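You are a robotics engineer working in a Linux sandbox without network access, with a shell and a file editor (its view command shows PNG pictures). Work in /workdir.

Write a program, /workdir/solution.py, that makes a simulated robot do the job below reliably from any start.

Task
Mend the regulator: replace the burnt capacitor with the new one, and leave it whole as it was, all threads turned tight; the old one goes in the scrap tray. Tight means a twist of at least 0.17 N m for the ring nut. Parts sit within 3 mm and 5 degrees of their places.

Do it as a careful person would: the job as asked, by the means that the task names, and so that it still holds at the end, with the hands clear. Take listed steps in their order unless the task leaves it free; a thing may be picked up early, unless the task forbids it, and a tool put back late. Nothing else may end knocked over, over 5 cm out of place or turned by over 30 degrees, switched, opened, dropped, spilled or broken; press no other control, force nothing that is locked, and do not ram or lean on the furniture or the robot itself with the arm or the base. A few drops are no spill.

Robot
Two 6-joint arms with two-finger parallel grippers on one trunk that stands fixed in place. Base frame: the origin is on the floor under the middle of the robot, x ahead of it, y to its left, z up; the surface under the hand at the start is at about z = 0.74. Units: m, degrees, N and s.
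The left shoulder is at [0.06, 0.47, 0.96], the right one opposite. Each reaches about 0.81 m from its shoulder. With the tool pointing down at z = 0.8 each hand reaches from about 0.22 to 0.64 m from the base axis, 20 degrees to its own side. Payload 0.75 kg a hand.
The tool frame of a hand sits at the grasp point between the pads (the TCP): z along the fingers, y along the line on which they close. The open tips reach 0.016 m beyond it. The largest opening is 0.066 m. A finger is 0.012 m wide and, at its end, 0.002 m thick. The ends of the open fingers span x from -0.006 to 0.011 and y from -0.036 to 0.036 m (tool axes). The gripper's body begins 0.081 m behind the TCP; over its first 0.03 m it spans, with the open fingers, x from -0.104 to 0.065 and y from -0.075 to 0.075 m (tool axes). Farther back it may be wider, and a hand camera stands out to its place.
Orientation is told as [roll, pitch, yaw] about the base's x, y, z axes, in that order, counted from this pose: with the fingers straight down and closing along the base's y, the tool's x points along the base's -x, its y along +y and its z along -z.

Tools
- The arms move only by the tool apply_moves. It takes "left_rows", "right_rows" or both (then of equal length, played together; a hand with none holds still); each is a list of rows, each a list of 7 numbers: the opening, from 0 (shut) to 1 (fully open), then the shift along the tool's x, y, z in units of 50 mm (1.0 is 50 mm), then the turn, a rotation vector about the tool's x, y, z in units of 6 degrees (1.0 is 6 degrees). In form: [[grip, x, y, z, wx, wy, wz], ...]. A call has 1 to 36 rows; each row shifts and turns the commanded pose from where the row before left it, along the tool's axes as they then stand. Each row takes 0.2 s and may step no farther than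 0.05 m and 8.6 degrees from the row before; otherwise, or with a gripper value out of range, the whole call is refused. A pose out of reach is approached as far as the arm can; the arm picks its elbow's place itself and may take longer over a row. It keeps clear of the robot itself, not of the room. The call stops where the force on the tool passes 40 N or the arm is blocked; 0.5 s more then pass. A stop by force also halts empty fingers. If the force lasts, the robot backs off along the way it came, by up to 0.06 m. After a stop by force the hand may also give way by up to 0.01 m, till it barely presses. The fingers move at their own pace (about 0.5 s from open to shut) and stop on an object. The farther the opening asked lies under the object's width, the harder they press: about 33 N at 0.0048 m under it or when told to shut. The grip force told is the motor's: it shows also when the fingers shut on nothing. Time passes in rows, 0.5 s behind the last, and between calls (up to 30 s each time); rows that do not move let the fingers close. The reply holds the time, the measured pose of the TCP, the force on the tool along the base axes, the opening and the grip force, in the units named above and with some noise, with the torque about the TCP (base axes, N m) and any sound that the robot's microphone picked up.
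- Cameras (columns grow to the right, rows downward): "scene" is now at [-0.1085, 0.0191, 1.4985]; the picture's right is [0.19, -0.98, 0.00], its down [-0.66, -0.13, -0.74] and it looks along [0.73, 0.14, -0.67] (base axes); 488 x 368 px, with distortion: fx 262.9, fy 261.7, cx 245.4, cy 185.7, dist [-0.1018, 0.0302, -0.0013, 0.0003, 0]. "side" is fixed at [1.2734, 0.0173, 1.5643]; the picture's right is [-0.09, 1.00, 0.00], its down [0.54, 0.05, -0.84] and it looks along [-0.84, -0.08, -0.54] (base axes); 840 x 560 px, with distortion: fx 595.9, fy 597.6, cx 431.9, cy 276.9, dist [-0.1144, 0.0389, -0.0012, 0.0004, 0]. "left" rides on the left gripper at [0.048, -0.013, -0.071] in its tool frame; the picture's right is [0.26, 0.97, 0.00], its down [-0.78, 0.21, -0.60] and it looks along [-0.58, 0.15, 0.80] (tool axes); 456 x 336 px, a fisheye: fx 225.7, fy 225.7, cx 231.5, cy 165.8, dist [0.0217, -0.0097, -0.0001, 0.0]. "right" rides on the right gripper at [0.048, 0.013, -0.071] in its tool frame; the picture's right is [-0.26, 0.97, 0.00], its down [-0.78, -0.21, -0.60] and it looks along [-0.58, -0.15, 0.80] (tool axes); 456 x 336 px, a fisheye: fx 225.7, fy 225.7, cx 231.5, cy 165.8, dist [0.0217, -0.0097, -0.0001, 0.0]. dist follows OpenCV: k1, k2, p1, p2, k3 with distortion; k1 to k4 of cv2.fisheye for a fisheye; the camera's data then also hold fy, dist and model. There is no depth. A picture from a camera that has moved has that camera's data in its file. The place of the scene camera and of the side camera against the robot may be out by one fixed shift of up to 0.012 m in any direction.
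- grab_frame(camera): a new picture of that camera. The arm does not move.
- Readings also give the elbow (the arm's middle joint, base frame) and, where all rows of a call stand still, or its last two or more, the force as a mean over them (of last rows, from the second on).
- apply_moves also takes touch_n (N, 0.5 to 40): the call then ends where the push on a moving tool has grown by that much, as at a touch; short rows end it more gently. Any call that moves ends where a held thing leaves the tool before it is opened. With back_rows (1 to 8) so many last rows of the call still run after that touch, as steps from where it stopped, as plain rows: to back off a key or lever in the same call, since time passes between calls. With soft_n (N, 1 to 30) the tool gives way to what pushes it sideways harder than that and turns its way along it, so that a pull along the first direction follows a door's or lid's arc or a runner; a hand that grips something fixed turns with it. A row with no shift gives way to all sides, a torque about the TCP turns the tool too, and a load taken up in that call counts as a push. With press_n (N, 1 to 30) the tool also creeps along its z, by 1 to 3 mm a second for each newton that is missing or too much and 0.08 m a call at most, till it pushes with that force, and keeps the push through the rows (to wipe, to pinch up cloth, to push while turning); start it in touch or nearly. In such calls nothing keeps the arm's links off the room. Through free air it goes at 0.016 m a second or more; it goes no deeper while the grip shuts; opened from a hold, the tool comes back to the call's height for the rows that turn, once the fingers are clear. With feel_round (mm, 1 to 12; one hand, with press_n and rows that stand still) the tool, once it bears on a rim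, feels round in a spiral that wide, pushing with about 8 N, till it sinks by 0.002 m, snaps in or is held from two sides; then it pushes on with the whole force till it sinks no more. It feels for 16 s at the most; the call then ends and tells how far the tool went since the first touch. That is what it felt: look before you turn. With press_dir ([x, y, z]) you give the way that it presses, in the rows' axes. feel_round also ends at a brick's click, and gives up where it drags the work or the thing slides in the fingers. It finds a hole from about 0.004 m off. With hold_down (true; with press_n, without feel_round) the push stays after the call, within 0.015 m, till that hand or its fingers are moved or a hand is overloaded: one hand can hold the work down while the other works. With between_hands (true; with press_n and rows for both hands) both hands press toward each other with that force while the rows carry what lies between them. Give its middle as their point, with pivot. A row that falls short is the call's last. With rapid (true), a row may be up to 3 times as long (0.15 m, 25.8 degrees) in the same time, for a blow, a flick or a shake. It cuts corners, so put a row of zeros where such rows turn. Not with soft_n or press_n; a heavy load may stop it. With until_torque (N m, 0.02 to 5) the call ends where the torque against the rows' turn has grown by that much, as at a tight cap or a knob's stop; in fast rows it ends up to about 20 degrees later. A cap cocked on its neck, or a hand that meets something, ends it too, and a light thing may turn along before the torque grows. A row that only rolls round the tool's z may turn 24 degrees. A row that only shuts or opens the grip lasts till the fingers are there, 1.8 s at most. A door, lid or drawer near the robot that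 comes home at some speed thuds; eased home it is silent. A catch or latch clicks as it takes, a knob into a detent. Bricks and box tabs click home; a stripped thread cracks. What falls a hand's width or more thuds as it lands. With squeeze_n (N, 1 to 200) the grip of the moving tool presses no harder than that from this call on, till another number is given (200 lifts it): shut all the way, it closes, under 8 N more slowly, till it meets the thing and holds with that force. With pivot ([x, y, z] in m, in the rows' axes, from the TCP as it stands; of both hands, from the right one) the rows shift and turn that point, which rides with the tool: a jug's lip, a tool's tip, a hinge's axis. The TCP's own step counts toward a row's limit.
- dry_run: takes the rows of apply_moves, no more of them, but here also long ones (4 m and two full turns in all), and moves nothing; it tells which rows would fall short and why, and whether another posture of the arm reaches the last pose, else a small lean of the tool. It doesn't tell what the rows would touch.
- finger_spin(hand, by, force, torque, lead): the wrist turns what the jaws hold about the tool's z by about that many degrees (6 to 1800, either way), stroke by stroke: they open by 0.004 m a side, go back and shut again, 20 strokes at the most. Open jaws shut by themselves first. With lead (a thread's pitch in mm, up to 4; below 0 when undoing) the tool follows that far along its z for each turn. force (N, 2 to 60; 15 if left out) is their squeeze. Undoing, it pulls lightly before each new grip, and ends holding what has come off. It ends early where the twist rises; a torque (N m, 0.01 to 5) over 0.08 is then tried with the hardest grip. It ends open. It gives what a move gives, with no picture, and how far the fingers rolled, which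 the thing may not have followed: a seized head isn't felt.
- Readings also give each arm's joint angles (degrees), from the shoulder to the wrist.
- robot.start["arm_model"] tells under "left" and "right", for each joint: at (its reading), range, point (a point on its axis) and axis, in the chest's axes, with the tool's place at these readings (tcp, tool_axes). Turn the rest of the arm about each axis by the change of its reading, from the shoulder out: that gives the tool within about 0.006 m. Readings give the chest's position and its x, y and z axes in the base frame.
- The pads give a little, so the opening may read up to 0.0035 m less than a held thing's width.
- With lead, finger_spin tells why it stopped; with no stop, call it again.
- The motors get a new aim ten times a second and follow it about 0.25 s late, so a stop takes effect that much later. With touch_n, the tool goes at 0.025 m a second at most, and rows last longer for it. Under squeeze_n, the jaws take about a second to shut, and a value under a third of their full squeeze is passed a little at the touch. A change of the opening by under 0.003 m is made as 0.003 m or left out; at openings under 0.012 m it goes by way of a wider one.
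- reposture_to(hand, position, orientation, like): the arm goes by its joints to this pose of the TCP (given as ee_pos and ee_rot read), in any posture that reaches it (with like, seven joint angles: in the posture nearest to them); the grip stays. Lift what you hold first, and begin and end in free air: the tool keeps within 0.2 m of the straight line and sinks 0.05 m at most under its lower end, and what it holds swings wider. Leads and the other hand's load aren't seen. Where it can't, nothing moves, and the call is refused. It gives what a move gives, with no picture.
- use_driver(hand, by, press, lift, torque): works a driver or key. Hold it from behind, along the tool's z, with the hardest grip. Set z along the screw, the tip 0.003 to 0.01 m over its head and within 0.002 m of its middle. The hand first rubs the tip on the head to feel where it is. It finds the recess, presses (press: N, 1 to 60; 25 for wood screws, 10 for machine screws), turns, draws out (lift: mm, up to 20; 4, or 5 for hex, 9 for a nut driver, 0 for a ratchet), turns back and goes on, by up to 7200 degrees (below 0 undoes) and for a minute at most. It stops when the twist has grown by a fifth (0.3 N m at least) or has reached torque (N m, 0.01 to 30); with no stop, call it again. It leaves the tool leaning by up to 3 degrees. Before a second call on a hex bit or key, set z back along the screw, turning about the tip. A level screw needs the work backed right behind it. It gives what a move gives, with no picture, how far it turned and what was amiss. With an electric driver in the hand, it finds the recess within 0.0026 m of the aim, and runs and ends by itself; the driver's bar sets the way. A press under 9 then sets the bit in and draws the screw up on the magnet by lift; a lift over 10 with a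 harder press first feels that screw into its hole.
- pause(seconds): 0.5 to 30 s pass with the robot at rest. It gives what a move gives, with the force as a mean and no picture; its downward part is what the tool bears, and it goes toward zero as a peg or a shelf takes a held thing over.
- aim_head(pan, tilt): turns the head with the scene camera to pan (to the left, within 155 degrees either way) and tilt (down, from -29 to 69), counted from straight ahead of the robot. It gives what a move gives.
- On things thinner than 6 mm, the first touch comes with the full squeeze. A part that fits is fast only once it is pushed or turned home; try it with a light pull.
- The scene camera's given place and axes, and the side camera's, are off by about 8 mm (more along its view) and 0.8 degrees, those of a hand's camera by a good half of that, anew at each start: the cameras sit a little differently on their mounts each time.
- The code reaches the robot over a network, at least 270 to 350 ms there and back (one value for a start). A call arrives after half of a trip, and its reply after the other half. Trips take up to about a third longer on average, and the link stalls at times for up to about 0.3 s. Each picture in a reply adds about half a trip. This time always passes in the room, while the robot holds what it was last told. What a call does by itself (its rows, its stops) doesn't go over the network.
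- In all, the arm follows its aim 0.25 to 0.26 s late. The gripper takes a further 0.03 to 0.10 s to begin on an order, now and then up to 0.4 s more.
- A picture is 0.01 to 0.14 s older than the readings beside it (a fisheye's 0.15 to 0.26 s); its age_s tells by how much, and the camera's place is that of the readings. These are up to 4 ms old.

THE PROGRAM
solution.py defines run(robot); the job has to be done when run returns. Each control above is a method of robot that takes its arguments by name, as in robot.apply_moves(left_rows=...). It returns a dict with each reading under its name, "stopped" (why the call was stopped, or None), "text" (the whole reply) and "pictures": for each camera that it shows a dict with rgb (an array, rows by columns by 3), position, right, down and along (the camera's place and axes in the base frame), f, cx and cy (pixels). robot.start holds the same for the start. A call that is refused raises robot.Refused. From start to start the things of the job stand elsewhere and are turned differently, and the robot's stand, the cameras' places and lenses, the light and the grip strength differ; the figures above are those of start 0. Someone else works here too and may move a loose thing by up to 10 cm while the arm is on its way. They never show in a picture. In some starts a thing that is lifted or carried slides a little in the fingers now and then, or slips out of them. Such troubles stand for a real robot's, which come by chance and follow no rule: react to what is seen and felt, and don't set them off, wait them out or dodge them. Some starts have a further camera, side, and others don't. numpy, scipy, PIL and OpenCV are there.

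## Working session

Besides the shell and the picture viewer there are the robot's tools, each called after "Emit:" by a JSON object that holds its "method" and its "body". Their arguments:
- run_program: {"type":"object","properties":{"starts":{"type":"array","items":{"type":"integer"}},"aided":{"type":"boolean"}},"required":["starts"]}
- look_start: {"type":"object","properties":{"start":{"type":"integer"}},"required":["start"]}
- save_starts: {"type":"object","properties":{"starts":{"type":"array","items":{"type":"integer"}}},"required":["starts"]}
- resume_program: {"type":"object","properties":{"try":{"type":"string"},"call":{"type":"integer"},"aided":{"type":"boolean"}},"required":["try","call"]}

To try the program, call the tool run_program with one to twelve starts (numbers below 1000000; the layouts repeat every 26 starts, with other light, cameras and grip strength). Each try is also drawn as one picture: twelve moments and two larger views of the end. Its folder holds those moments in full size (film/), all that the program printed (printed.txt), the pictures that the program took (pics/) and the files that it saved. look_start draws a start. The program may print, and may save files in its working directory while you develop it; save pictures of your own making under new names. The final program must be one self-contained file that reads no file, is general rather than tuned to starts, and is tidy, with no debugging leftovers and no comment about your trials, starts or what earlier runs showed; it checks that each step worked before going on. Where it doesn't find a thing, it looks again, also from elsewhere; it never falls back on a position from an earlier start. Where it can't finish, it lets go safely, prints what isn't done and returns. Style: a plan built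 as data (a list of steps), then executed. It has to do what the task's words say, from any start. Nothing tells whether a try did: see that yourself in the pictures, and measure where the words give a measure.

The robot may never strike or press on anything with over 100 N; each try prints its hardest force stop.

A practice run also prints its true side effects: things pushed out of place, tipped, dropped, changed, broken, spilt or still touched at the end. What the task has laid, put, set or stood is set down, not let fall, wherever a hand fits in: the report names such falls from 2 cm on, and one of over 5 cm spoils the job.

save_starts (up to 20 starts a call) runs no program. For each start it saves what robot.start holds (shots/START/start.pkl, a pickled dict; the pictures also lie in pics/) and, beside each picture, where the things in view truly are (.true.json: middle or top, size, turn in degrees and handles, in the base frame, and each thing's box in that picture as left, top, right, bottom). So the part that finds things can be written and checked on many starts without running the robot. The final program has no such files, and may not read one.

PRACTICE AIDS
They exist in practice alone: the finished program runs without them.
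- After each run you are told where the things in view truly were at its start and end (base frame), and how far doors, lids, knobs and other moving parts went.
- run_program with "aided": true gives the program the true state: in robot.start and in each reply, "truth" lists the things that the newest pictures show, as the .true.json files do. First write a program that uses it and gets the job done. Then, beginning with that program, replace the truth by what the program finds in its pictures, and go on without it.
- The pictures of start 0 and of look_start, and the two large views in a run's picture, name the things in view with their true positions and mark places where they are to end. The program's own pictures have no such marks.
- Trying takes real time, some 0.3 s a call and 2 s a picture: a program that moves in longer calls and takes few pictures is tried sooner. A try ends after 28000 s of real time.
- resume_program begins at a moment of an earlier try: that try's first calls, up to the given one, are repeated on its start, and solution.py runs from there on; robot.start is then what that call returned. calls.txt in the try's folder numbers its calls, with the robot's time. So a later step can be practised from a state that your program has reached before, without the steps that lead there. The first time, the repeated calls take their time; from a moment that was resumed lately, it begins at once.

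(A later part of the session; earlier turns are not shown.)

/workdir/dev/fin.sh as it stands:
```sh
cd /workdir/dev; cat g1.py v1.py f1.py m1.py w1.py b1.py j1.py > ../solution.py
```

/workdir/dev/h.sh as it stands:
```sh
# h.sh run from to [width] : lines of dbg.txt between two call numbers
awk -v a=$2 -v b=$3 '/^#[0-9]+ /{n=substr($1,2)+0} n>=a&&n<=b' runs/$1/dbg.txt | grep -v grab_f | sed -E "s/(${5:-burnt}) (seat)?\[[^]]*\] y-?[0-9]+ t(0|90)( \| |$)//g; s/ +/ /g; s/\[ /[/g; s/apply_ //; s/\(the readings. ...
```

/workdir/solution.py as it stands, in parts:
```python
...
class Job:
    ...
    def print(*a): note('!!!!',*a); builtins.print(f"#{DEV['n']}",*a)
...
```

Emit:
{"method": "run_program", "body": {"starts": [85,86,88,90,87,89], "aided": true}}

```text
start 85: the program ran to its end; ended at 277 s after 104 calls; force stops 0; side effects: none; picture: runs/060_start85/film.png
truly, at the start (base frame, m): regulator cover middle [0.442, 0.165, 0.79], turned -90.0 degrees; new capacitor middle [0.427, 0.025, 0.781], turned -90.0 degrees; ring nut middle [0.442, 0.135, 0.81], turned -90.0 degrees; speed knob middle [0.442, 0.135, 0.825], turned -90.0 degrees; scrap tray top [0.442, -0.07, 0.768], turned -90.0 degrees; scrap tray middle [0.442, -0.07, 0.776], turned -90.0 degrees; regulator base middle [0.442, 0.165, 0.795], turned -90.0 degrees; brown job board middle [0.527, 0.165, 0.755], turned -90.0 degrees
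truly, at the end (base frame, m): regulator cover middle [0.441, 0.166, 0.79], turned -91.0 degrees; new capacitor middle [0.427, 0.025, 0.781], turned -90.0 degrees; speed knob middle [0.44, 0.136, 0.825], turned -91.0 degrees; scrap tray top [0.442, -0.07, 0.768], turned -90.0 degrees; regulator base middle [0.441, 0.166, 0.795], turned -91.0 degrees; scrap tray middle [0.442, -0.07, 0.776], turned -90.0 degrees; brown job board middle [0.527, 0.165, 0.755], turned -90.0 degrees
INJECT [('bring', -27, False, 10), ('replace', -33, True)]
#24 bring: the regulator slipped out of the fingers
#80 replace: the regulator slipped out of the fingers

start 86: the program ran to its end; ended at 1139 s after 554 calls; force stops 0; side effects: none; picture: runs/060_start86/film.png
truly, at the start (base frame, m): regulator cover middle [0.542, 0.165, 0.79], turned -90.0 degrees; new capacitor middle [0.527, 0.025, 0.781], turned -90.0 degrees; speed knob middle [0.542, 0.135, 0.825], turned -90.0 degrees; scrap tray top [0.542, -0.07, 0.768], turned -90.0 degrees; scrap tray middle [0.542, -0.07, 0.776], turned -90.0 degrees; regulator base middle [0.542, 0.165, 0.795], turned -90.0 degrees; brown job board middle [0.627, 0.165, 0.755], turned -90.0 degrees
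truly, at the end (base frame, m): regulator cover middle [0.542, 0.167, 0.79], turned -89.0 degrees; new capacitor middle [0.541, 0.188, 0.785], turned -89.0 degrees; speed knob middle [0.542, 0.136, 0.825], turned -89.0 degrees; burnt capacitor middle [0.524, -0.086, 0.777], turned 103.0 degrees; scrap tray top [0.542, -0.07, 0.768], turned -90.0 degrees; regulator base middle [0.541, 0.166, 0.795], turned -89.0 degrees; scrap tray middle [0.542, -0.07, 0.776], turned -90.0 degrees
INJECT [('bring', 25, True), ('replace', -28, True)]
#21 bring: the regulator slipped out of the fingers
#526 replace: the regulator slipped out of the fingers

start 88: the program ran to its end; ended at 306 s after 103 calls; force stops 0; side effects: none; picture: runs/060_start88/film.png
truly, at the start (base frame, m): regulator cover middle [0.442, 0.065, 0.79], turned -90.0 degrees; new capacitor middle [0.427, -0.075, 0.781], turned -90.0 degrees; speed knob middle [0.442, 0.035, 0.825], turned -90.0 degrees; scrap tray top [0.442, -0.17, 0.768], turned -90.0 degrees; regulator base middle [0.442, 0.065, 0.795], turned -90.0 degrees; brown job board middle [0.527, 0.065, 0.755], turned -90.0 degrees; scrap tray middle [0.442, -0.17, 0.776], turned -90.0 degrees
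truly, at the end (base frame, m): regulator cover middle [0.439, 0.066, 0.79], turned -90.0 degrees; new capacitor middle [0.427, -0.075, 0.781], turned -90.0 degrees; speed knob middle [0.439, 0.036, 0.825], turned -90.0 degrees; scrap tray top [0.442, -0.17, 0.768], turned -90.0 degrees; scrap tray middle [0.442, -0.17, 0.776], turned -90.0 degrees; regulator base middle [0.439, 0.066, 0.795], turned -90.0 degrees
INJECT [('bring', 0, True), ('replace', -20, True)]
#23 bring: the regulator slipped out of the fingers
#80 replace: the regulator slipped out of the fingers

start 90: the program ran to its end; ended at 309 s after 102 calls; force stops 0; side effects: none; picture: runs/060_start90/film.png
truly, at the start (base frame, m): regulator cover middle [0.542, 0.215, 0.79], turned -90.0 degrees; new capacitor middle [0.527, 0.075, 0.781], turned -90.0 degrees; speed knob middle [0.542, 0.185, 0.825], turned -90.0 degrees; scrap tray top [0.542, -0.02, 0.768], turned -90.0 degrees; regulator base middle [0.542, 0.215, 0.795], turned -90.0 degrees; scrap tray middle [0.542, -0.02, 0.776], turned -90.0 degrees; brown job board middle [0.627, 0.215, 0.755], turned -90.0 degrees
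truly, at the end (base frame, m): regulator cover middle [0.54, 0.216, 0.79], turned -91.0 degrees; new capacitor middle [0.527, 0.075, 0.781], turned -90.0 degrees; speed knob middle [0.54, 0.186, 0.825], turned -91.0 degrees; scrap tray top [0.542, -0.02, 0.768], turned -90.0 degrees; regulator base middle [0.54, 0.216, 0.795], turned -91.0 degrees; brown job board middle [0.627, 0.215, 0.755], turned -90.0 degrees; scrap tray middle [0.542, -0.02, 0.776], turned -90.0 degrees
INJECT [('bring', -8, True), ('replace', -48, True)]
#20 bring: the regulator slipped out of the fingers
#75 replace: the regulator slipped out of the fingers

start 87: the program ran to its end; ended at 1065 s after 558 calls; force stops 0; side effects: none; picture: runs/060_start87/film.png
truly, at the start (base frame, m): regulator cover middle [0.492, 0.115, 0.79], turned -90.0 degrees; new capacitor middle [0.477, -0.025, 0.781], turned -90.0 degrees; speed knob middle [0.492, 0.085, 0.825], turned -90.0 degrees; scrap tray top [0.492, -0.12, 0.768], turned -90.0 degrees; scrap tray middle [0.492, -0.12, 0.776], turned -90.0 degrees; regulator base middle [0.492, 0.115, 0.795], turned -90.0 degrees; brown job board middle [0.577, 0.115, 0.755], turned -90.0 degrees
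truly, at the end (base frame, m): regulator cover middle [0.491, 0.115, 0.79], turned -90.0 degrees; new capacitor middle [0.491, 0.137, 0.785], turned -90.0 degrees; speed knob middle [0.491, 0.085, 0.825], turned -90.0 degrees; burnt capacitor middle [0.498, -0.123, 0.777], turned -159.0 degrees; scrap tray top [0.492, -0.12, 0.768], turned -90.0 degrees; scrap tray middle [0.492, -0.12, 0.776], turned -90.0 degrees; regulator base middle [0.491, 0.115, 0.795], turned -90.0 degrees
INJECT [('bring', -30, False), ('replace', -12, True)]
#27 bring: the regulator slipped out of the fingers
#336 refit nut: the nut has been moved
#532 replace: the regulator slipped out of the fingers

start 89: the program ran to its end; ended at 367 s after 130 calls; force stops 0; side effects: none; picture: runs/060_start89/film.png
truly, at the start (base frame, m): regulator cover middle [0.442, 0.115, 0.79], turned -90.0 degrees; new capacitor middle [0.427, -0.025, 0.781], turned -90.0 degrees; ring nut middle [0.442, 0.085, 0.81], turned -90.0 degrees; speed knob middle [0.442, 0.085, 0.825], turned -90.0 degrees; scrap tray top [0.442, -0.12, 0.768], turned -90.0 degrees; regulator base middle [0.442, 0.115, 0.795], turned -90.0 degrees; scrap tray middle [0.442, -0.12, 0.776], turned -90.0 degrees; brown job board middle [0.527, 0.115, 0.755], turned -90.0 degrees
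truly, at the end (base frame, m): regulator cover middle [0.443, 0.116, 0.79], turned -90.0 degrees; new capacitor middle [0.427, -0.025, 0.781], turned -90.0 degrees; speed knob middle [0.443, 0.086, 0.825], turned -90.0 degrees; scrap tray top [0.442, -0.12, 0.768], turned -90.0 degrees; scrap tray middle [0.442, -0.12, 0.776], turned -90.0 degrees; regulator base middle [0.443, 0.116, 0.795], turned -90.0 degrees; brown job board middle [0.527, 0.115, 0.755], turned -90.0 degrees
INJECT [('bring', 18, True), ('replace', -18, False, 5)]
#21 bring: the regulator slipped out of the fingers
#78 replace: the regulator slipped out of the fingers
```

```bash
cd /workdir; sh dev/fin.sh; cp solution.py dev/final061.py; wc -l solution.py; awk 'length>135{print FILENAME": "FNR": "length}' solution.py; python3 -m pyflakes solution.py 2>&1 | head; python3 - <<'EOF'
import ast,re,collections
s=open('/workdir/solution.py').read(); t=ast.parse(s)
names=[n.name for n in ast.walk(t) if isinstance(n,(ast.FunctionDef,ast.ClassDef))]
for n in t.body:
    if isinstance(n,ast.Assign):
        names+=[x.id for tg in n.targets for x in ast.walk(tg) if isinstance(x,ast.Name)]
print([n for n in names if len(re.findall(r'\b'+n+r'\b',s))<2])
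print(re.findall(r'open\(|pickle|truth|imwrite|debug',s))
EOF
grep -n "#" solution.py | grep -v '####\|\.\.#' | cut -c1-170
```

```text
1694 solution.py
python3.13: No module named pyflakes
['__getitem__']
[]
19:# ---------------------------------------------------------------- poses (4 x 4 matrices)
109:# ---------------------------------------------------------------- pictures
182:# ---------------------------------------------------------------- shapes (sizes in mm)
277:# ---------------------------------------------------------------- finding things by their edges
428:# ---------------------------------------------------------------- the fingers in a hand's own camera
430:# Corners of a finger in the tool's axes (mm), y counted from its pad: far edge, tip, near edge.
487:# ---------------------------------------------------------------- arms
491:PLATE = (0.184, 0.853)  # x and z of the front edge of the plate that carries the arms, with the room that they keep to it
682:# ---------------------------------------------------------------- the things of the job
698:# Each thing's origin is the middle of its foot; x runs along the regulator, toward its knob.
714:# Seen from above, the new capacitor's sides mirror what lies under it, and only its top face can be trusted.
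721:# The ways in which a thing may rest on a surface, each with the swing of yaw that covers all its looks.
726:# Further ways in which a thing may land. The regulator may lean on the board's edge or lie on either of its long sides.
732:# The print on a capacitor's broad sides, a character to the millimetre. It tells which end of a lying capacitor is its top.
756:    marks = np.pad([[c == '#' for c in text] for text in PRINT.split()], ((2, 1), (0, 0))).astype(np.float32)
818:# ---------------------------------------------------------------- keeping track of the things
822:JOLTS = [shift(0, 0.004), shift(0, -0.004), shift(0.004), shift(-0.004)]  # free a fit that has taken an edge for its neighbour
824:# What may happen to a held thing: how far it sinks (mm), give or take (mm, degrees), and how much better that has to fit.
826:SPIN = {'knob': 6}  # degrees by which a round thing may turn between the pads
1047:# ---------------------------------------------------------------- the job
1051:STROKE = (-12, 130)  # yaws of the hand against the regulator; farther round, its motor would meet the other hand
1077:# The ways to take each thing, as (hand, grasp), the best first.
1089:# Grasps that only serve to fetch a part from an awkward place.
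1095:# Where the left hand pins the regulator down while a part is worked on, and from where it watches the cover go on.
1119:    # ---- moving
1169:    # ---- looking
1207:    # ---- taking and leaving
1314:    # ---- the nut
1387:    # ---- getting hold of the parts
1488:    # ---- the steps
1651:    # ---- trouble
```

Emit:
{"method": "run_program", "body": {"starts": [97,98,99,100,101,102,103,104,105,106,107,108]}}

```text
start 97: the program ran to its end; ended at 946 s after 493 calls; force stops 0; side effects: none; picture: runs/061_start97/film.png
truly, at the start (base frame, m): regulator cover middle [0.442, 0.065, 0.79], turned -90.0 degrees; new capacitor middle [0.427, -0.075, 0.781], turned -90.0 degrees; ring nut middle [0.442, 0.035, 0.81], turned -90.0 degrees; speed knob middle [0.442, 0.035, 0.825], turned -90.0 degrees; scrap tray top [0.442, -0.17, 0.768], turned -90.0 degrees; scrap tray middle [0.442, -0.17, 0.776], turned -90.0 degrees; regulator base middle [0.442, 0.065, 0.795], turned -90.0 degrees; brown job board middle [0.527, 0.065, 0.755], turned -90.0 degrees
truly, at the end (base frame, m): regulator cover middle [0.442, 0.066, 0.79], turned -90.0 degrees; new capacitor middle [0.441, 0.088, 0.785], turned -90.0 degrees; ring nut middle [0.441, 0.036, 0.81], turned 30.0 degrees; speed knob middle [0.441, 0.036, 0.825], turned -91.0 degrees; burnt capacitor middle [0.444, -0.181, 0.777], turned -168.0 degrees; scrap tray top [0.442, -0.17, 0.768], turned -90.0 degrees; scrap tray middle [0.442, -0.17, 0.776], turned -90.0 degrees; regulator base middle [0.441, 0.066, 0.795], turned -90.0 degrees
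The regulator is mended.

start 98: the program ran to its end; ended at 1054 s after 520 calls; force stops 0; side effects: none; picture: runs/061_start98/film.png
truly, at the start (base frame, m): regulator cover middle [0.442, 0.115, 0.79], turned -90.0 degrees; new capacitor middle [0.427, -0.025, 0.781], turned -90.0 degrees; speed knob middle [0.442, 0.085, 0.825], turned -90.0 degrees; scrap tray top [0.442, -0.12, 0.768], turned -90.0 degrees; regulator base middle [0.442, 0.115, 0.795], turned -90.0 degrees; scrap tray middle [0.442, -0.12, 0.776], turned -90.0 degrees; brown job board middle [0.527, 0.115, 0.755], turned -90.0 degrees
truly, at the end (base frame, m): regulator cover middle [0.444, 0.116, 0.79], turned -90.0 degrees; new capacitor middle [0.443, 0.138, 0.785], turned -90.0 degrees; speed knob middle [0.443, 0.086, 0.825], turned -90.0 degrees; burnt capacitor middle [0.436, -0.116, 0.777], turned -119.0 degrees; scrap tray top [0.442, -0.12, 0.768], turned -90.0 degrees; scrap tray middle [0.442, -0.12, 0.776], turned -90.0 degrees; regulator base middle [0.443, 0.116, 0.795], turned -90.0 degrees; brown job board middle [0.527, 0.115, 0.755], turned -90.0 degrees
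bring: the regulator slipped out of the fingers
The regulator is mended.

start 99: the program ran to its end; ended at 1033 s after 517 calls; force stops 0; side effects: none; picture: runs/061_start99/film.png
truly, at the start (base frame, m): regulator cover middle [0.442, 0.065, 0.79], turned -90.0 degrees; new capacitor middle [0.427, -0.075, 0.781], turned -90.0 degrees; speed knob middle [0.442, 0.035, 0.825], turned -90.0 degrees; scrap tray top [0.442, -0.17, 0.768], turned -90.0 degrees; regulator base middle [0.442, 0.065, 0.795], turned -90.0 degrees; scrap tray middle [0.442, -0.17, 0.776], turned -90.0 degrees; brown job board middle [0.527, 0.065, 0.755], turned -90.0 degrees
truly, at the end (base frame, m): regulator cover middle [0.44, 0.065, 0.79], turned -90.0 degrees; new capacitor middle [0.44, 0.087, 0.785], turned -90.0 degrees; speed knob middle [0.44, 0.035, 0.825], turned -90.0 degrees; burnt capacitor middle [0.446, -0.179, 0.777], turned -174.0 degrees; scrap tray top [0.442, -0.17, 0.768], turned -90.0 degrees; scrap tray middle [0.442, -0.17, 0.776], turned -90.0 degrees; regulator base middle [0.44, 0.065, 0.795], turned -90.0 degrees; brown job board middle [0.527, 0.065, 0.755], turned -90.0 degrees
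The regulator is mended.

start 100: the program ran to its end; ended at 995 s after 503 calls; force stops 0; side effects: none; picture: runs/061_start100/film.png
truly, at the start (base frame, m): regulator cover middle [0.442, 0.115, 0.79], turned -90.0 degrees; new capacitor middle [0.427, -0.025, 0.781], turned -90.0 degrees; speed knob middle [0.442, 0.085, 0.825], turned -90.0 degrees; scrap tray top [0.442, -0.12, 0.768], turned -90.0 degrees; scrap tray middle [0.442, -0.12, 0.776], turned -90.0 degrees; regulator base middle [0.442, 0.115, 0.795], turned -90.0 degrees; brown job board middle [0.527, 0.115, 0.755], turned -90.0 degrees
truly, at the end (base frame, m): regulator cover middle [0.442, 0.116, 0.79], turned -90.0 degrees; new capacitor middle [0.441, 0.138, 0.785], turned -90.0 degrees; speed knob middle [0.442, 0.086, 0.825], turned -90.0 degrees; burnt capacitor middle [0.435, -0.117, 0.777], turned -123.0 degrees; scrap tray top [0.442, -0.12, 0.768], turned -90.0 degrees; scrap tray middle [0.442, -0.12, 0.776], turned -90.0 degrees; regulator base middle [0.441, 0.116, 0.795], turned -90.0 degrees; brown job board middle [0.527, 0.115, 0.755], turned -90.0 degrees
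The regulator is mended.

start 101: the program ran to its end; ended at 1023 s after 528 calls; force stops 0; side effects: none; picture: runs/061_start101/film.png
truly, at the start (base frame, m): regulator cover middle [0.442, 0.065, 0.79], turned -90.0 degrees; new capacitor middle [0.427, -0.075, 0.781], turned -90.0 degrees; ring nut middle [0.442, 0.035, 0.81], turned -90.0 degrees; speed knob middle [0.442, 0.035, 0.825], turned -90.0 degrees; scrap tray top [0.442, -0.17, 0.768], turned -90.0 degrees; scrap tray middle [0.442, -0.17, 0.776], turned -90.0 degrees; regulator base middle [0.442, 0.065, 0.795], turned -90.0 degrees; brown job board middle [0.527, 0.065, 0.755], turned -90.0 degrees
truly, at the end (base frame, m): regulator cover middle [0.443, 0.064, 0.79], turned -90.0 degrees; new capacitor middle [0.442, 0.086, 0.785], turned -90.0 degrees; speed knob middle [0.443, 0.034, 0.825], turned -90.0 degrees; burnt capacitor middle [0.427, -0.175, 0.777], turned 150.0 degrees; scrap tray top [0.442, -0.17, 0.768], turned -90.0 degrees; scrap tray middle [0.442, -0.17, 0.776], turned -90.0 degrees; regulator base middle [0.443, 0.064, 0.795], turned -90.0 degrees
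refit nut: the nut has been moved
The regulator is mended.

start 102: the program ran to its end; ended at 960 s after 491 calls; force stops 0; side effects: none; picture: runs/061_start102/film.png
truly, at the start (base frame, m): regulator cover middle [0.442, 0.115, 0.79], turned -90.0 degrees; new capacitor middle [0.427, -0.025, 0.781], turned -90.0 degrees; ring nut middle [0.442, 0.085, 0.81], turned -90.0 degrees; speed knob middle [0.442, 0.085, 0.825], turned -90.0 degrees; scrap tray top [0.442, -0.12, 0.768], turned -90.0 degrees; scrap tray middle [0.442, -0.12, 0.776], turned -90.0 degrees; regulator base middle [0.442, 0.115, 0.795], turned -90.0 degrees; brown job board middle [0.527, 0.115, 0.755], turned -90.0 degrees
truly, at the end (base frame, m): regulator cover middle [0.443, 0.116, 0.79], turned -90.0 degrees; new capacitor middle [0.443, 0.138, 0.785], turned -90.0 degrees; speed knob middle [0.443, 0.086, 0.825], turned -91.0 degrees; burnt capacitor middle [0.435, -0.115, 0.777], turned -124.0 degrees; scrap tray top [0.442, -0.12, 0.768], turned -90.0 degrees; scrap tray middle [0.442, -0.12, 0.776], turned -90.0 degrees; regulator base middle [0.443, 0.116, 0.795], turned -90.0 degrees; brown job board middle [0.527, 0.115, 0.755], turned -90.0 degrees
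The regulator is mended.

start 103: the program ran to its end; ended at 1007 s after 516 calls; force stops 0; side effects: none; picture: runs/061_start103/film.png
truly, at the start (base frame, m): regulator cover middle [0.442, 0.115, 0.79], turned -90.0 degrees; new capacitor middle [0.427, -0.025, 0.781], turned -90.0 degrees; ring nut middle [0.442, 0.085, 0.81], turned -90.0 degrees; speed knob middle [0.442, 0.085, 0.825], turned -90.0 degrees; scrap tray top [0.442, -0.12, 0.768], turned -90.0 degrees; scrap tray middle [0.442, -0.12, 0.776], turned -90.0 degrees; regulator base middle [0.442, 0.115, 0.795], turned -90.0 degrees; brown job board middle [0.527, 0.115, 0.755], turned -90.0 degrees; leaflet middle [0.797, 0.115, 0.873], turned -90.0 degrees
truly, at the end (base frame, m): regulator cover middle [0.441, 0.117, 0.79], turned -90.0 degrees; new capacitor middle [0.44, 0.139, 0.785], turned -90.0 degrees; speed knob middle [0.441, 0.087, 0.825], turned -90.0 degrees; burnt capacitor middle [0.431, -0.143, 0.777], turned -33.0 degrees; scrap tray top [0.442, -0.12, 0.768], turned -90.0 degrees; scrap tray middle [0.442, -0.12, 0.776], turned -90.0 degrees; regulator base middle [0.441, 0.117, 0.795], turned -90.0 degrees; brown job board middle [0.527, 0.115, 0.755], turned -90.0 degrees
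The regulator is mended.

start 104: the program ran to its end; ended at 993 s after 492 calls; force stops 0; side effects: none; picture: runs/061_start104/film.png
truly, at the start (base frame, m): regulator cover middle [0.442, 0.215, 0.79], turned -90.0 degrees; new capacitor middle [0.427, 0.075, 0.781], turned -90.0 degrees; ring nut middle [0.442, 0.185, 0.81], turned -90.0 degrees; speed knob middle [0.442, 0.185, 0.825], turned -90.0 degrees; scrap tray top [0.442, -0.02, 0.768], turned -90.0 degrees; scrap tray middle [0.442, -0.02, 0.776], turned -90.0 degrees; regulator base middle [0.442, 0.215, 0.795], turned -90.0 degrees; brown job board middle [0.527, 0.215, 0.755], turned -90.0 degrees
truly, at the end (base frame, m): regulator cover middle [0.444, 0.217, 0.79], turned -90.0 degrees; new capacitor middle [0.444, 0.239, 0.785], turned -90.0 degrees; ring nut middle [0.444, 0.187, 0.81], turned 3.0 degrees; speed knob middle [0.444, 0.187, 0.825], turned -91.0 degrees; burnt capacitor middle [0.436, -0.033, 0.777], turned 150.0 degrees; scrap tray top [0.442, -0.02, 0.768], turned -90.0 degrees; regulator base middle [0.444, 0.217, 0.795], turned -90.0 degrees; brown job board middle [0.527, 0.215, 0.755], turned -90.0 degrees; scrap tray middle [0.442, -0.02, 0.776], turned -90.0 degrees
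The regulator is mended.

start 105: the program ran to its end; ended at 1002 s after 506 calls; force stops 0; side effects: none; picture: runs/061_start105/film.png
truly, at the start (base frame, m): regulator cover middle [0.442, 0.015, 0.79], turned -90.0 degrees; new capacitor middle [0.427, -0.125, 0.781], turned -90.0 degrees; speed knob middle [0.442, -0.015, 0.825], turned -90.0 degrees; scrap tray top [0.442, -0.22, 0.768], turned -90.0 degrees; regulator base middle [0.442, 0.015, 0.795], turned -90.0 degrees; scrap tray middle [0.442, -0.22, 0.776], turned -90.0 degrees; brown job board middle [0.527, 0.015, 0.755], turned -90.0 degrees
truly, at the end (base frame, m): regulator cover middle [0.444, 0.017, 0.79], turned -90.0 degrees; new capacitor middle [0.444, 0.039, 0.785], turned -90.0 degrees; ring nut middle [0.444, -0.013, 0.81], turned 27.0 degrees; speed knob middle [0.444, -0.013, 0.825], turned -90.0 degrees; burnt capacitor middle [0.428, -0.24, 0.777], turned -32.0 degrees; scrap tray top [0.442, -0.22, 0.768], turned -90.0 degrees; scrap tray middle [0.442, -0.22, 0.776], turned -90.0 degrees; regulator base middle [0.444, 0.017, 0.795], turned -90.0 degrees
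refit new capacitor: the new capacitor does not go home
The regulator is mended.

start 106: the program ran to its end; ended at 949 s after 493 calls; force stops 0; side effects: none; picture: runs/061_start106/film.png
truly, at the start (base frame, m): regulator cover middle [0.492, 0.165, 0.79], turned -90.0 degrees; new capacitor middle [0.477, 0.025, 0.781], turned -90.0 degrees; speed knob middle [0.492, 0.135, 0.825], turned -90.0 degrees; scrap tray top [0.492, -0.07, 0.768], turned -90.0 degrees; scrap tray middle [0.492, -0.07, 0.776], turned -90.0 degrees; regulator base middle [0.492, 0.165, 0.795], turned -90.0 degrees; brown job board middle [0.577, 0.165, 0.755], turned -90.0 degrees
truly, at the end (base frame, m): regulator cover middle [0.493, 0.166, 0.79], turned -90.0 degrees; new capacitor middle [0.493, 0.188, 0.785], turned -90.0 degrees; speed knob middle [0.493, 0.136, 0.825], turned -91.0 degrees; burnt capacitor middle [0.476, -0.093, 0.777], turned -27.0 degrees; scrap tray top [0.492, -0.07, 0.768], turned -90.0 degrees; regulator base middle [0.493, 0.166, 0.795], turned -90.0 degrees; scrap tray middle [0.492, -0.07, 0.776], turned -90.0 degrees; brown job board middle [0.577, 0.165, 0.755], turned -90.0 degrees
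The regulator is mended.

start 107: the program ran to its end; ended at 1007 s after 516 calls; force stops 0; side effects: none; picture: runs/061_start107/film.png
truly, at the start (base frame, m): regulator cover middle [0.492, 0.115, 0.79], turned -90.0 degrees; new capacitor middle [0.477, -0.025, 0.781], turned -90.0 degrees; speed knob middle [0.492, 0.085, 0.825], turned -90.0 degrees; scrap tray top [0.492, -0.12, 0.768], turned -90.0 degrees; scrap tray middle [0.492, -0.12, 0.776], turned -90.0 degrees; regulator base middle [0.492, 0.115, 0.795], turned -90.0 degrees; brown job board middle [0.577, 0.115, 0.755], turned -90.0 degrees
truly, at the end (base frame, m): regulator cover middle [0.491, 0.115, 0.79], turned -89.0 degrees; new capacitor middle [0.491, 0.137, 0.785], turned -89.0 degrees; speed knob middle [0.492, 0.085, 0.825], turned -90.0 degrees; burnt capacitor middle [0.478, -0.142, 0.777], turned -36.0 degrees; scrap tray top [0.492, -0.12, 0.768], turned -90.0 degrees; scrap tray middle [0.492, -0.12, 0.776], turned -90.0 degrees; regulator base middle [0.491, 0.115, 0.795], turned -89.0 degrees; brown job board middle [0.577, 0.115, 0.755], turned -90.0 degrees
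refit cover: the cover has been moved
The regulator is mended.

start 108: the program ran to its end; ended at 999 s after 523 calls; force stops 0; side effects: none; picture: runs/061_start108/film.png
truly, at the start (base frame, m): regulator cover middle [0.442, 0.115, 0.79], turned -90.0 degrees; new capacitor middle [0.427, -0.025, 0.781], turned -90.0 degrees; ring nut middle [0.442, 0.085, 0.81], turned -90.0 degrees; speed knob middle [0.442, 0.085, 0.825], turned -90.0 degrees; scrap tray top [0.442, -0.12, 0.768], turned -90.0 degrees; regulator base middle [0.442, 0.115, 0.795], turned -90.0 degrees; scrap tray middle [0.442, -0.12, 0.776], turned -90.0 degrees; brown job board middle [0.527, 0.115, 0.755], turned -90.0 degrees
truly, at the end (base frame, m): regulator cover middle [0.442, 0.113, 0.79], turned -90.0 degrees; new capacitor middle [0.441, 0.135, 0.785], turned -90.0 degrees; speed knob middle [0.442, 0.083, 0.825], turned -91.0 degrees; burnt capacitor middle [0.444, -0.126, 0.777], turned -158.0 degrees; scrap tray top [0.442, -0.12, 0.768], turned -90.0 degrees; scrap tray middle [0.442, -0.12, 0.776], turned -90.0 degrees; regulator base middle [0.442, 0.113, 0.795], turned -90.0 degrees; brown job board middle [0.527, 0.115, 0.755], turned -90.0 degrees
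The regulator is mended.
```

View /workdir/runs/061_start98/film.png

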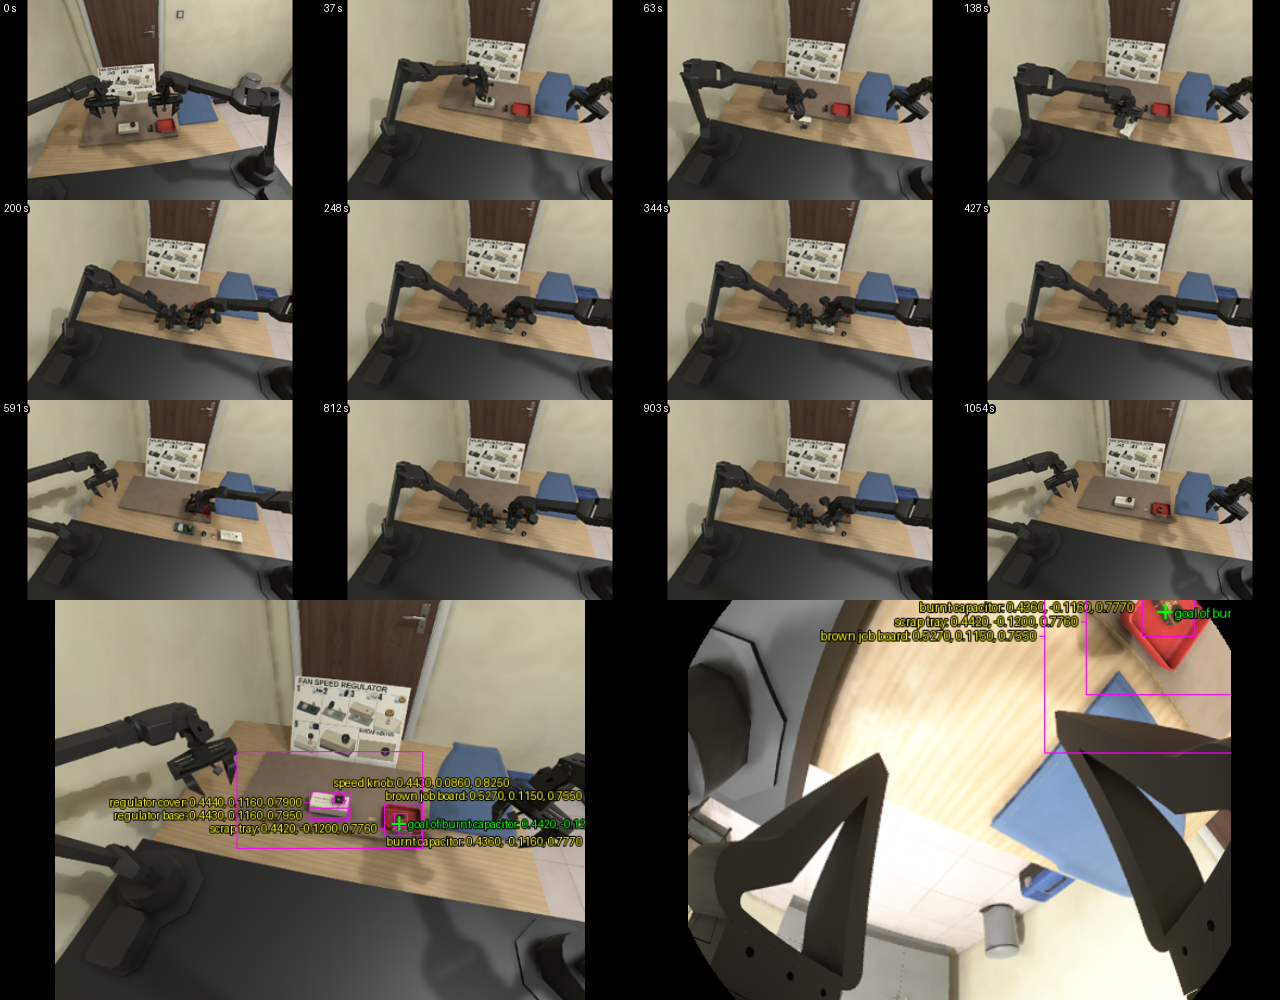

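```bash
cd /workdir; ls runs/061_start98 runs/061_start98/film; head -3 runs/061_start98/calls.txt; for r in 060_start86 060_start87 057_start9{0,1,2,3,4,5,6}; do n=$(grep -m1 "== checkpoint .* fasten" runs/$r/dbg.txt | awk '{print $3}'); echo "-- $r"; sh dev/h.sh $r $((n-9)) $((n-3)) 200 | grep "^#" | grep -o "R1 .*" | grep -o "T\[[^]]*\] w[0-9.]*" | tr '\n' ' '; echo; done; cmp solution.py dev/final061.py && echo same
```

```text
runs/061_start98:
calls.txt
film
film.png
pics
printed.txt
solution.py

runs/061_start98/film:
00_0s.png
01_37s.png
02_63s.png
03_138s.png
04_200s.png
05_248s.png
06_344s.png
07_427s.png
08_591s.png
09_812s.png
10_903s.png
11_1054s.png
1 2.0 s apply_moves
2 5.8 s apply_moves
3 7.8 s apply_moves
-- 060_start86
T[-1 0 21] w23.6 T[-15 15 21] w23.6 T[-12 9 23] w23.6 T[-4 8 26] w23.6 T[22 -25 31] w23.6 T[11 -22 39] w23.6 T[-14 -4 35] w23.4 
-- 060_start87
T[1 -22 34] w23.8 T[36 -15 9] w23.8 T[-23 19 20] w23.5 T[-20 -11 31] w23.5 T[-30 24 23] w23.5 T[17 -34 40] w23.5 T[-18 11 29] w23.5 
-- 057_start90
T[-31 13 21] w23.5 T[-31 12 23] w23.5 T[-23 6 30] w23.5 T[-17 5 26] w23.5 T[-29 15 30] w23.5 T[-7 -7 33] w23.5 T[7 -14 32] w23.5 
-- 057_start91
T[20 -5 14] w23.7 T[41 -8 12] w23.7 T[45 -8 16] w23.7 T[-12 -9 32] w23.7 T[-43 2 35] w23.3 T[25 -5 17] w23.7 T[13 -19 37] w23.3 
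-- 057_start92
T[9 -23 22] w23.8 T[-12 -14 26] w23.8 T[5 -19 26] w23.8 T[2 -25 31] w23.8 T[3 -20 34] w23.8 T[4 -17 36] w23.8 
-- 057_start93
T[-14 15 25] w23.4 T[-6 19 29] w23.4 T[-19 31 23] w23.4 T[-12 17 29] w23.4 T[-24 26 16] w23.4 T[18 -23 42] w23.4 T[14 6 36] w23.8 
-- 057_start94
T[13 -20 24] w23.5 T[24 -26 33] w23.5 T[24 -26 33] w23.5 T[23 -29 38] w23.5 
-- 057_start95
T[-7 8 24] w23.2 T[-18 -25 36] w23.2 T[-19 -24 32] w23.2 T[15 -11 20] w23.4 T[12 -26 32] w23.5 T[-32 21 33] w23.7 T[-5 8 36] w23.7 
-- 057_start96
T[22 -34 21] w23.3 T[19 -25 15] w23.3 T[-17 8 20] w23.3 T[-18 19 18] w23.4 T[-19 -11 31] w23.3 T[-7 16 21] w23.4 T[12 -17 34] w23.4 
same
```

Emit:
{"method": "run_program", "body": {"starts": [109,110,111,112,113,114,115,116,117,118,119,120]}}

```text
start 109: the program ran to its end; ended at 940 s after 496 calls; force stops 0; side effects: none; picture: runs/062_start109/film.png
truly, at the start (base frame, m): regulator cover middle [0.492, 0.165, 0.79], turned -90.0 degrees; new capacitor middle [0.477, 0.025, 0.781], turned -90.0 degrees; ring nut middle [0.492, 0.135, 0.81], turned -90.0 degrees; speed knob middle [0.492, 0.135, 0.825], turned -90.0 degrees; scrap tray top [0.492, -0.07, 0.768], turned -90.0 degrees; scrap tray middle [0.492, -0.07, 0.776], turned -90.0 degrees; regulator base middle [0.492, 0.165, 0.795], turned -90.0 degrees; brown job board middle [0.577, 0.165, 0.755], turned -90.0 degrees
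truly, at the end (base frame, m): regulator cover middle [0.491, 0.165, 0.79], turned -90.0 degrees; new capacitor middle [0.49, 0.187, 0.785], turned -90.0 degrees; speed knob middle [0.491, 0.135, 0.825], turned -90.0 degrees; burnt capacitor middle [0.478, -0.092, 0.777], turned -34.0 degrees; scrap tray top [0.492, -0.07, 0.768], turned -90.0 degrees; regulator base middle [0.491, 0.165, 0.795], turned -90.0 degrees; scrap tray middle [0.492, -0.07, 0.776], turned -90.0 degrees; brown job board middle [0.577, 0.165, 0.755], turned -90.0 degrees
The regulator is mended.

start 110: the program ran to its end; ended at 995 s after 519 calls; force stops 0; side effects: none; picture: runs/062_start110/film.png
truly, at the start (base frame, m): regulator cover middle [0.542, 0.215, 0.79], turned -90.0 degrees; new capacitor middle [0.527, 0.075, 0.781], turned -90.0 degrees; ring nut middle [0.542, 0.185, 0.81], turned -90.0 degrees; speed knob middle [0.542, 0.185, 0.825], turned -90.0 degrees; scrap tray top [0.542, -0.02, 0.768], turned -90.0 degrees; scrap tray middle [0.542, -0.02, 0.776], turned -90.0 degrees; regulator base middle [0.542, 0.215, 0.795], turned -90.0 degrees; brown job board middle [0.627, 0.215, 0.755], turned -90.0 degrees
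truly, at the end (base frame, m): regulator cover middle [0.542, 0.215, 0.79], turned -90.0 degrees; new capacitor middle [0.541, 0.237, 0.785], turned -90.0 degrees; ring nut middle [0.541, 0.185, 0.81], turned -1.0 degrees; speed knob middle [0.541, 0.185, 0.825], turned -90.0 degrees; burnt capacitor middle [0.53, -0.045, 0.777], turned 137.0 degrees; scrap tray top [0.542, -0.02, 0.768], turned -90.0 degrees; regulator base middle [0.541, 0.215, 0.795], turned -90.0 degrees; brown job board middle [0.627, 0.215, 0.755], turned -90.0 degrees; scrap tray middle [0.542, -0.02, 0.776], turned -90.0 degrees
refit new capacitor: the new capacitor does not go home
The regulator is mended.

start 111: the program ran to its end; ended at 932 s after 498 calls; force stops 0; side effects: none; picture: runs/062_start111/film.png
truly, at the start (base frame, m): regulator cover middle [0.442, 0.165, 0.79], turned -90.0 degrees; new capacitor middle [0.427, 0.025, 0.781], turned -90.0 degrees; ring nut middle [0.442, 0.135, 0.81], turned -90.0 degrees; speed knob middle [0.442, 0.135, 0.825], turned -90.0 degrees; scrap tray top [0.442, -0.07, 0.768], turned -90.0 degrees; scrap tray middle [0.442, -0.07, 0.776], turned -90.0 degrees; regulator base middle [0.442, 0.165, 0.795], turned -90.0 degrees; brown job board middle [0.527, 0.165, 0.755], turned -90.0 degrees
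truly, at the end (base frame, m): regulator cover middle [0.442, 0.167, 0.79], turned -90.0 degrees; new capacitor middle [0.441, 0.189, 0.785], turned -90.0 degrees; ring nut middle [0.442, 0.137, 0.81], turned -6.0 degrees; speed knob middle [0.442, 0.137, 0.825], turned -90.0 degrees; burnt capacitor middle [0.435, -0.067, 0.777], turned -121.0 degrees; scrap tray top [0.442, -0.07, 0.768], turned -90.0 degrees; regulator base middle [0.442, 0.167, 0.795], turned -90.0 degrees; scrap tray middle [0.442, -0.07, 0.776], turned -90.0 degrees; brown job board middle [0.527, 0.165, 0.755], turned -90.0 degrees
The regulator is mended.

start 112: the program ran to its end; ended at 987 s after 503 calls; force stops 0; side effects: none; picture: runs/062_start112/film.png
truly, at the start (base frame, m): regulator cover middle [0.542, 0.165, 0.79], turned -90.0 degrees; new capacitor middle [0.527, 0.025, 0.781], turned -90.0 degrees; ring nut middle [0.542, 0.135, 0.81], turned -90.0 degrees; speed knob middle [0.542, 0.135, 0.825], turned -90.0 degrees; scrap tray top [0.542, -0.07, 0.768], turned -90.0 degrees; scrap tray middle [0.542, -0.07, 0.776], turned -90.0 degrees; regulator base middle [0.542, 0.165, 0.795], turned -90.0 degrees
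truly, at the end (base frame, m): regulator cover middle [0.542, 0.165, 0.79], turned -90.0 degrees; new capacitor middle [0.542, 0.187, 0.785], turned 90.0 degrees; ring nut middle [0.542, 0.135, 0.81], turned 25.0 degrees; speed knob middle [0.542, 0.135, 0.825], turned -90.0 degrees; burnt capacitor middle [0.532, -0.087, 0.777], turned -101.0 degrees; scrap tray top [0.542, -0.07, 0.768], turned -90.0 degrees; regulator base middle [0.542, 0.165, 0.795], turned -90.0 degrees; scrap tray middle [0.542, -0.07, 0.776], turned -90.0 degrees
refit new capacitor: the new capacitor has been moved
The regulator is mended.

start 113: the program ran to its end; ended at 1579 s after 800 calls; force stops 1, the hardest at 40 N; side effects: none; picture: runs/062_start113/film.png
truly, at the start (base frame, m): regulator cover middle [0.492, 0.115, 0.79], turned -90.0 degrees; new capacitor middle [0.477, -0.025, 0.781], turned -90.0 degrees; ring nut middle [0.492, 0.085, 0.81], turned -90.0 degrees; speed knob middle [0.492, 0.085, 0.825], turned -90.0 degrees; scrap tray top [0.492, -0.12, 0.768], turned -90.0 degrees; scrap tray middle [0.492, -0.12, 0.776], turned -90.0 degrees; regulator base middle [0.492, 0.115, 0.795], turned -90.0 degrees; brown job board middle [0.577, 0.115, 0.755], turned -90.0 degrees
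truly, at the end (base frame, m): regulator cover middle [0.491, 0.115, 0.79], turned -90.0 degrees; new capacitor middle [0.491, 0.137, 0.785], turned -90.0 degrees; ring nut middle [0.491, 0.085, 0.81], turned 155.0 degrees; speed knob middle [0.491, 0.085, 0.825], turned -87.0 degrees; burnt capacitor middle [0.484, -0.115, 0.777], turned -132.0 degrees; scrap tray top [0.492, -0.12, 0.768], turned -90.0 degrees; scrap tray middle [0.492, -0.12, 0.776], turned -90.0 degrees; regulator base middle [0.491, 0.115, 0.795], turned -90.0 degrees; brown job board middle [0.577, 0.115, 0.755], turned -90.0 degrees
remove nut: the nut slipped out of the fingers
remove nut: the right hand was stopped: stopped in row 6 (right hand): the held thing left the tool; the commanded pose is now the measured one
remove nut: the regulator has been moved
remove nut: the regulator did not stay in place
remove nut: the left hand was stopped: stopped in row 10 (left hand): the force on the tool passed its limit at 40 N (the readings are from after the stop); the commanded pose is now the measured one
remove nut: the regulator has been moved
remove nut: the regulator did not stay in place
refit knob: the knob has been moved
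refit knob: the knob sits awry
The regulator is mended.

start 114: the program ran to its end; ended at 972 s after 497 calls; force stops 0; side effects: none; picture: runs/062_start114/film.png
truly, at the start (base frame, m): regulator cover middle [0.442, 0.065, 0.79], turned -90.0 degrees; new capacitor middle [0.427, -0.075, 0.781], turned -90.0 degrees; speed knob middle [0.442, 0.035, 0.825], turned -90.0 degrees; scrap tray top [0.442, -0.17, 0.768], turned -90.0 degrees; scrap tray middle [0.442, -0.17, 0.776], turned -90.0 degrees; regulator base middle [0.442, 0.065, 0.795], turned -90.0 degrees; brown job board middle [0.527, 0.065, 0.755], turned -90.0 degrees
truly, at the end (base frame, m): regulator cover middle [0.442, 0.066, 0.79], turned -90.0 degrees; new capacitor middle [0.441, 0.088, 0.785], turned -89.0 degrees; speed knob middle [0.442, 0.036, 0.825], turned -90.0 degrees; burnt capacitor middle [0.437, -0.167, 0.777], turned -116.0 degrees; scrap tray top [0.442, -0.17, 0.768], turned -90.0 degrees; scrap tray middle [0.442, -0.17, 0.776], turned -90.0 degrees; regulator base middle [0.442, 0.066, 0.795], turned -89.0 degrees
refit cover: the cover has been moved
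The regulator is mended.

start 115: the program ran to its end; ended at 1046 s after 514 calls; force stops 0; side effects: none; picture: runs/062_start115/film.png
truly, at the start (base frame, m): regulator cover middle [0.442, 0.115, 0.79], turned -90.0 degrees; new capacitor middle [0.427, -0.025, 0.781], turned -90.0 degrees; ring nut middle [0.442, 0.085, 0.81], turned -90.0 degrees; speed knob middle [0.442, 0.085, 0.825], turned -90.0 degrees; scrap tray top [0.442, -0.12, 0.768], turned -90.0 degrees; scrap tray middle [0.442, -0.12, 0.776], turned -90.0 degrees; regulator base middle [0.442, 0.115, 0.795], turned -90.0 degrees; brown job board middle [0.527, 0.115, 0.755], turned -90.0 degrees
truly, at the end (base frame, m): regulator cover middle [0.441, 0.117, 0.79], turned -90.0 degrees; new capacitor middle [0.44, 0.139, 0.785], turned -90.0 degrees; speed knob middle [0.44, 0.087, 0.825], turned -91.0 degrees; burnt capacitor middle [0.43, -0.143, 0.777], turned -32.0 degrees; scrap tray top [0.442, -0.12, 0.768], turned -90.0 degrees; scrap tray middle [0.442, -0.12, 0.776], turned -90.0 degrees; regulator base middle [0.44, 0.117, 0.795], turned -90.0 degrees; brown job board middle [0.527, 0.115, 0.755], turned -90.0 degrees
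replace: the regulator slipped out of the fingers
The regulator is mended.

start 116: the program ran to its end; ended at 962 s after 502 calls; force stops 0; side effects: none; picture: runs/062_start116/film.png
truly, at the start (base frame, m): regulator cover middle [0.542, 0.215, 0.79], turned -90.0 degrees; new capacitor middle [0.527, 0.075, 0.781], turned -90.0 degrees; speed knob middle [0.542, 0.185, 0.825], turned -90.0 degrees; scrap tray top [0.542, -0.02, 0.768], turned -90.0 degrees; scrap tray middle [0.542, -0.02, 0.776], turned -90.0 degrees; regulator base middle [0.542, 0.215, 0.795], turned -90.0 degrees; brown job board middle [0.627, 0.215, 0.755], turned -90.0 degrees
truly, at the end (base frame, m): regulator cover middle [0.541, 0.216, 0.79], turned -90.0 degrees; new capacitor middle [0.54, 0.237, 0.785], turned -90.0 degrees; speed knob middle [0.54, 0.185, 0.825], turned -90.0 degrees; burnt capacitor middle [0.541, -0.017, 0.777], turned -136.0 degrees; scrap tray top [0.542, -0.02, 0.768], turned -90.0 degrees; regulator base middle [0.54, 0.215, 0.795], turned -90.0 degrees; brown job board middle [0.627, 0.215, 0.755], turned -90.0 degrees; scrap tray middle [0.542, -0.02, 0.776], turned -90.0 degrees
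The regulator is mended.

start 117: the program ran to its end; ended at 984 s after 509 calls; force stops 0; side effects: none; picture: runs/062_start117/film.png
truly, at the start (base frame, m): regulator cover middle [0.442, 0.165, 0.79], turned -90.0 degrees; new capacitor middle [0.427, 0.025, 0.781], turned -90.0 degrees; ring nut middle [0.442, 0.135, 0.81], turned -90.0 degrees; speed knob middle [0.442, 0.135, 0.825], turned -90.0 degrees; scrap tray top [0.442, -0.07, 0.768], turned -90.0 degrees; scrap tray middle [0.442, -0.07, 0.776], turned -90.0 degrees; regulator base middle [0.442, 0.165, 0.795], turned -90.0 degrees; brown job board middle [0.527, 0.165, 0.755], turned -90.0 degrees; leaflet middle [0.797, 0.165, 0.873], turned -90.0 degrees
truly, at the end (base frame, m): regulator cover middle [0.443, 0.164, 0.79], turned -90.0 degrees; new capacitor middle [0.443, 0.186, 0.785], turned -90.0 degrees; ring nut middle [0.443, 0.134, 0.81], turned 28.0 degrees; speed knob middle [0.443, 0.134, 0.825], turned -90.0 degrees; burnt capacitor middle [0.429, -0.083, 0.777], turned 113.0 degrees; scrap tray top [0.442, -0.07, 0.768], turned -90.0 degrees; regulator base middle [0.443, 0.164, 0.795], turned -90.0 degrees; scrap tray middle [0.442, -0.07, 0.776], turned -90.0 degrees; brown job board middle [0.527, 0.165, 0.755], turned -90.0 degrees
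refit nut: the nut has been moved
The regulator is mended.

start 118: the program ran to its end; ended at 1017 s after 525 calls; force stops 0; side effects: none; picture: runs/062_start118/film.png
truly, at the start (base frame, m): regulator cover middle [0.542, 0.165, 0.79], turned -90.0 degrees; new capacitor middle [0.527, 0.025, 0.781], turned -90.0 degrees; ring nut middle [0.542, 0.135, 0.81], turned -90.0 degrees; speed knob middle [0.542, 0.135, 0.825], turned -90.0 degrees; scrap tray top [0.542, -0.07, 0.768], turned -90.0 degrees; scrap tray middle [0.542, -0.07, 0.776], turned -90.0 degrees; regulator base middle [0.542, 0.165, 0.795], turned -90.0 degrees
truly, at the end (base frame, m): regulator cover middle [0.541, 0.165, 0.79], turned -90.0 degrees; new capacitor middle [0.541, 0.187, 0.785], turned -90.0 degrees; ring nut middle [0.542, 0.135, 0.81], turned 25.0 degrees; speed knob middle [0.542, 0.135, 0.825], turned -91.0 degrees; burnt capacitor middle [0.535, -0.085, 0.777], turned -127.0 degrees; scrap tray top [0.542, -0.07, 0.768], turned -90.0 degrees; regulator base middle [0.541, 0.165, 0.795], turned -90.0 degrees; scrap tray middle [0.542, -0.07, 0.776], turned -90.0 degrees
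The regulator is mended.

start 119: the program ran to its end; ended at 1059 s after 529 calls; force stops 0; side effects: none; picture: runs/062_start119/film.png
truly, at the start (base frame, m): regulator cover middle [0.492, 0.115, 0.79], turned -90.0 degrees; new capacitor middle [0.477, -0.025, 0.781], turned -90.0 degrees; speed knob middle [0.492, 0.085, 0.825], turned -90.0 degrees; scrap tray top [0.492, -0.12, 0.768], turned -90.0 degrees; scrap tray middle [0.492, -0.12, 0.776], turned -90.0 degrees; regulator base middle [0.492, 0.115, 0.795], turned -90.0 degrees; brown job board middle [0.577, 0.115, 0.755], turned -90.0 degrees
truly, at the end (base frame, m): regulator cover middle [0.492, 0.115, 0.79], turned -90.0 degrees; new capacitor middle [0.492, 0.137, 0.785], turned -90.0 degrees; speed knob middle [0.492, 0.085, 0.825], turned -91.0 degrees; burnt capacitor middle [0.477, -0.128, 0.777], turned 132.0 degrees; scrap tray top [0.492, -0.12, 0.768], turned -90.0 degrees; scrap tray middle [0.492, -0.12, 0.776], turned -90.0 degrees; regulator base middle [0.492, 0.115, 0.795], turned -90.0 degrees; brown job board middle [0.577, 0.115, 0.755], turned -90.0 degrees
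refit new capacitor: the new capacitor does not go home
fasten: the regulator did not stay in place
replace: the regulator slipped out of the fingers
The regulator is mended.

start 120: the program ran to its end; ended at 938 s after 485 calls; force stops 0; side effects: none; picture: runs/062_start120/film.png
truly, at the start (base frame, m): regulator cover middle [0.442, 0.065, 0.79], turned -90.0 degrees; new capacitor middle [0.427, -0.075, 0.781], turned -90.0 degrees; ring nut middle [0.442, 0.035, 0.81], turned -90.0 degrees; speed knob middle [0.442, 0.035, 0.825], turned -90.0 degrees; scrap tray top [0.442, -0.17, 0.768], turned -90.0 degrees; scrap tray middle [0.442, -0.17, 0.776], turned -90.0 degrees; regulator base middle [0.442, 0.065, 0.795], turned -90.0 degrees; brown job board middle [0.527, 0.065, 0.755], turned -90.0 degrees
truly, at the end (base frame, m): regulator cover middle [0.441, 0.064, 0.79], turned -90.0 degrees; new capacitor middle [0.44, 0.087, 0.785], turned -90.0 degrees; ring nut middle [0.441, 0.035, 0.81], turned 21.0 degrees; speed knob middle [0.441, 0.035, 0.825], turned -91.0 degrees; burnt capacitor middle [0.451, -0.182, 0.777], turned -163.0 degrees; scrap tray top [0.442, -0.17, 0.768], turned -90.0 degrees; scrap tray middle [0.442, -0.17, 0.776], turned -90.0 degrees; regulator base middle [0.441, 0.065, 0.795], turned -90.0 degrees
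The regulator is mended.
```

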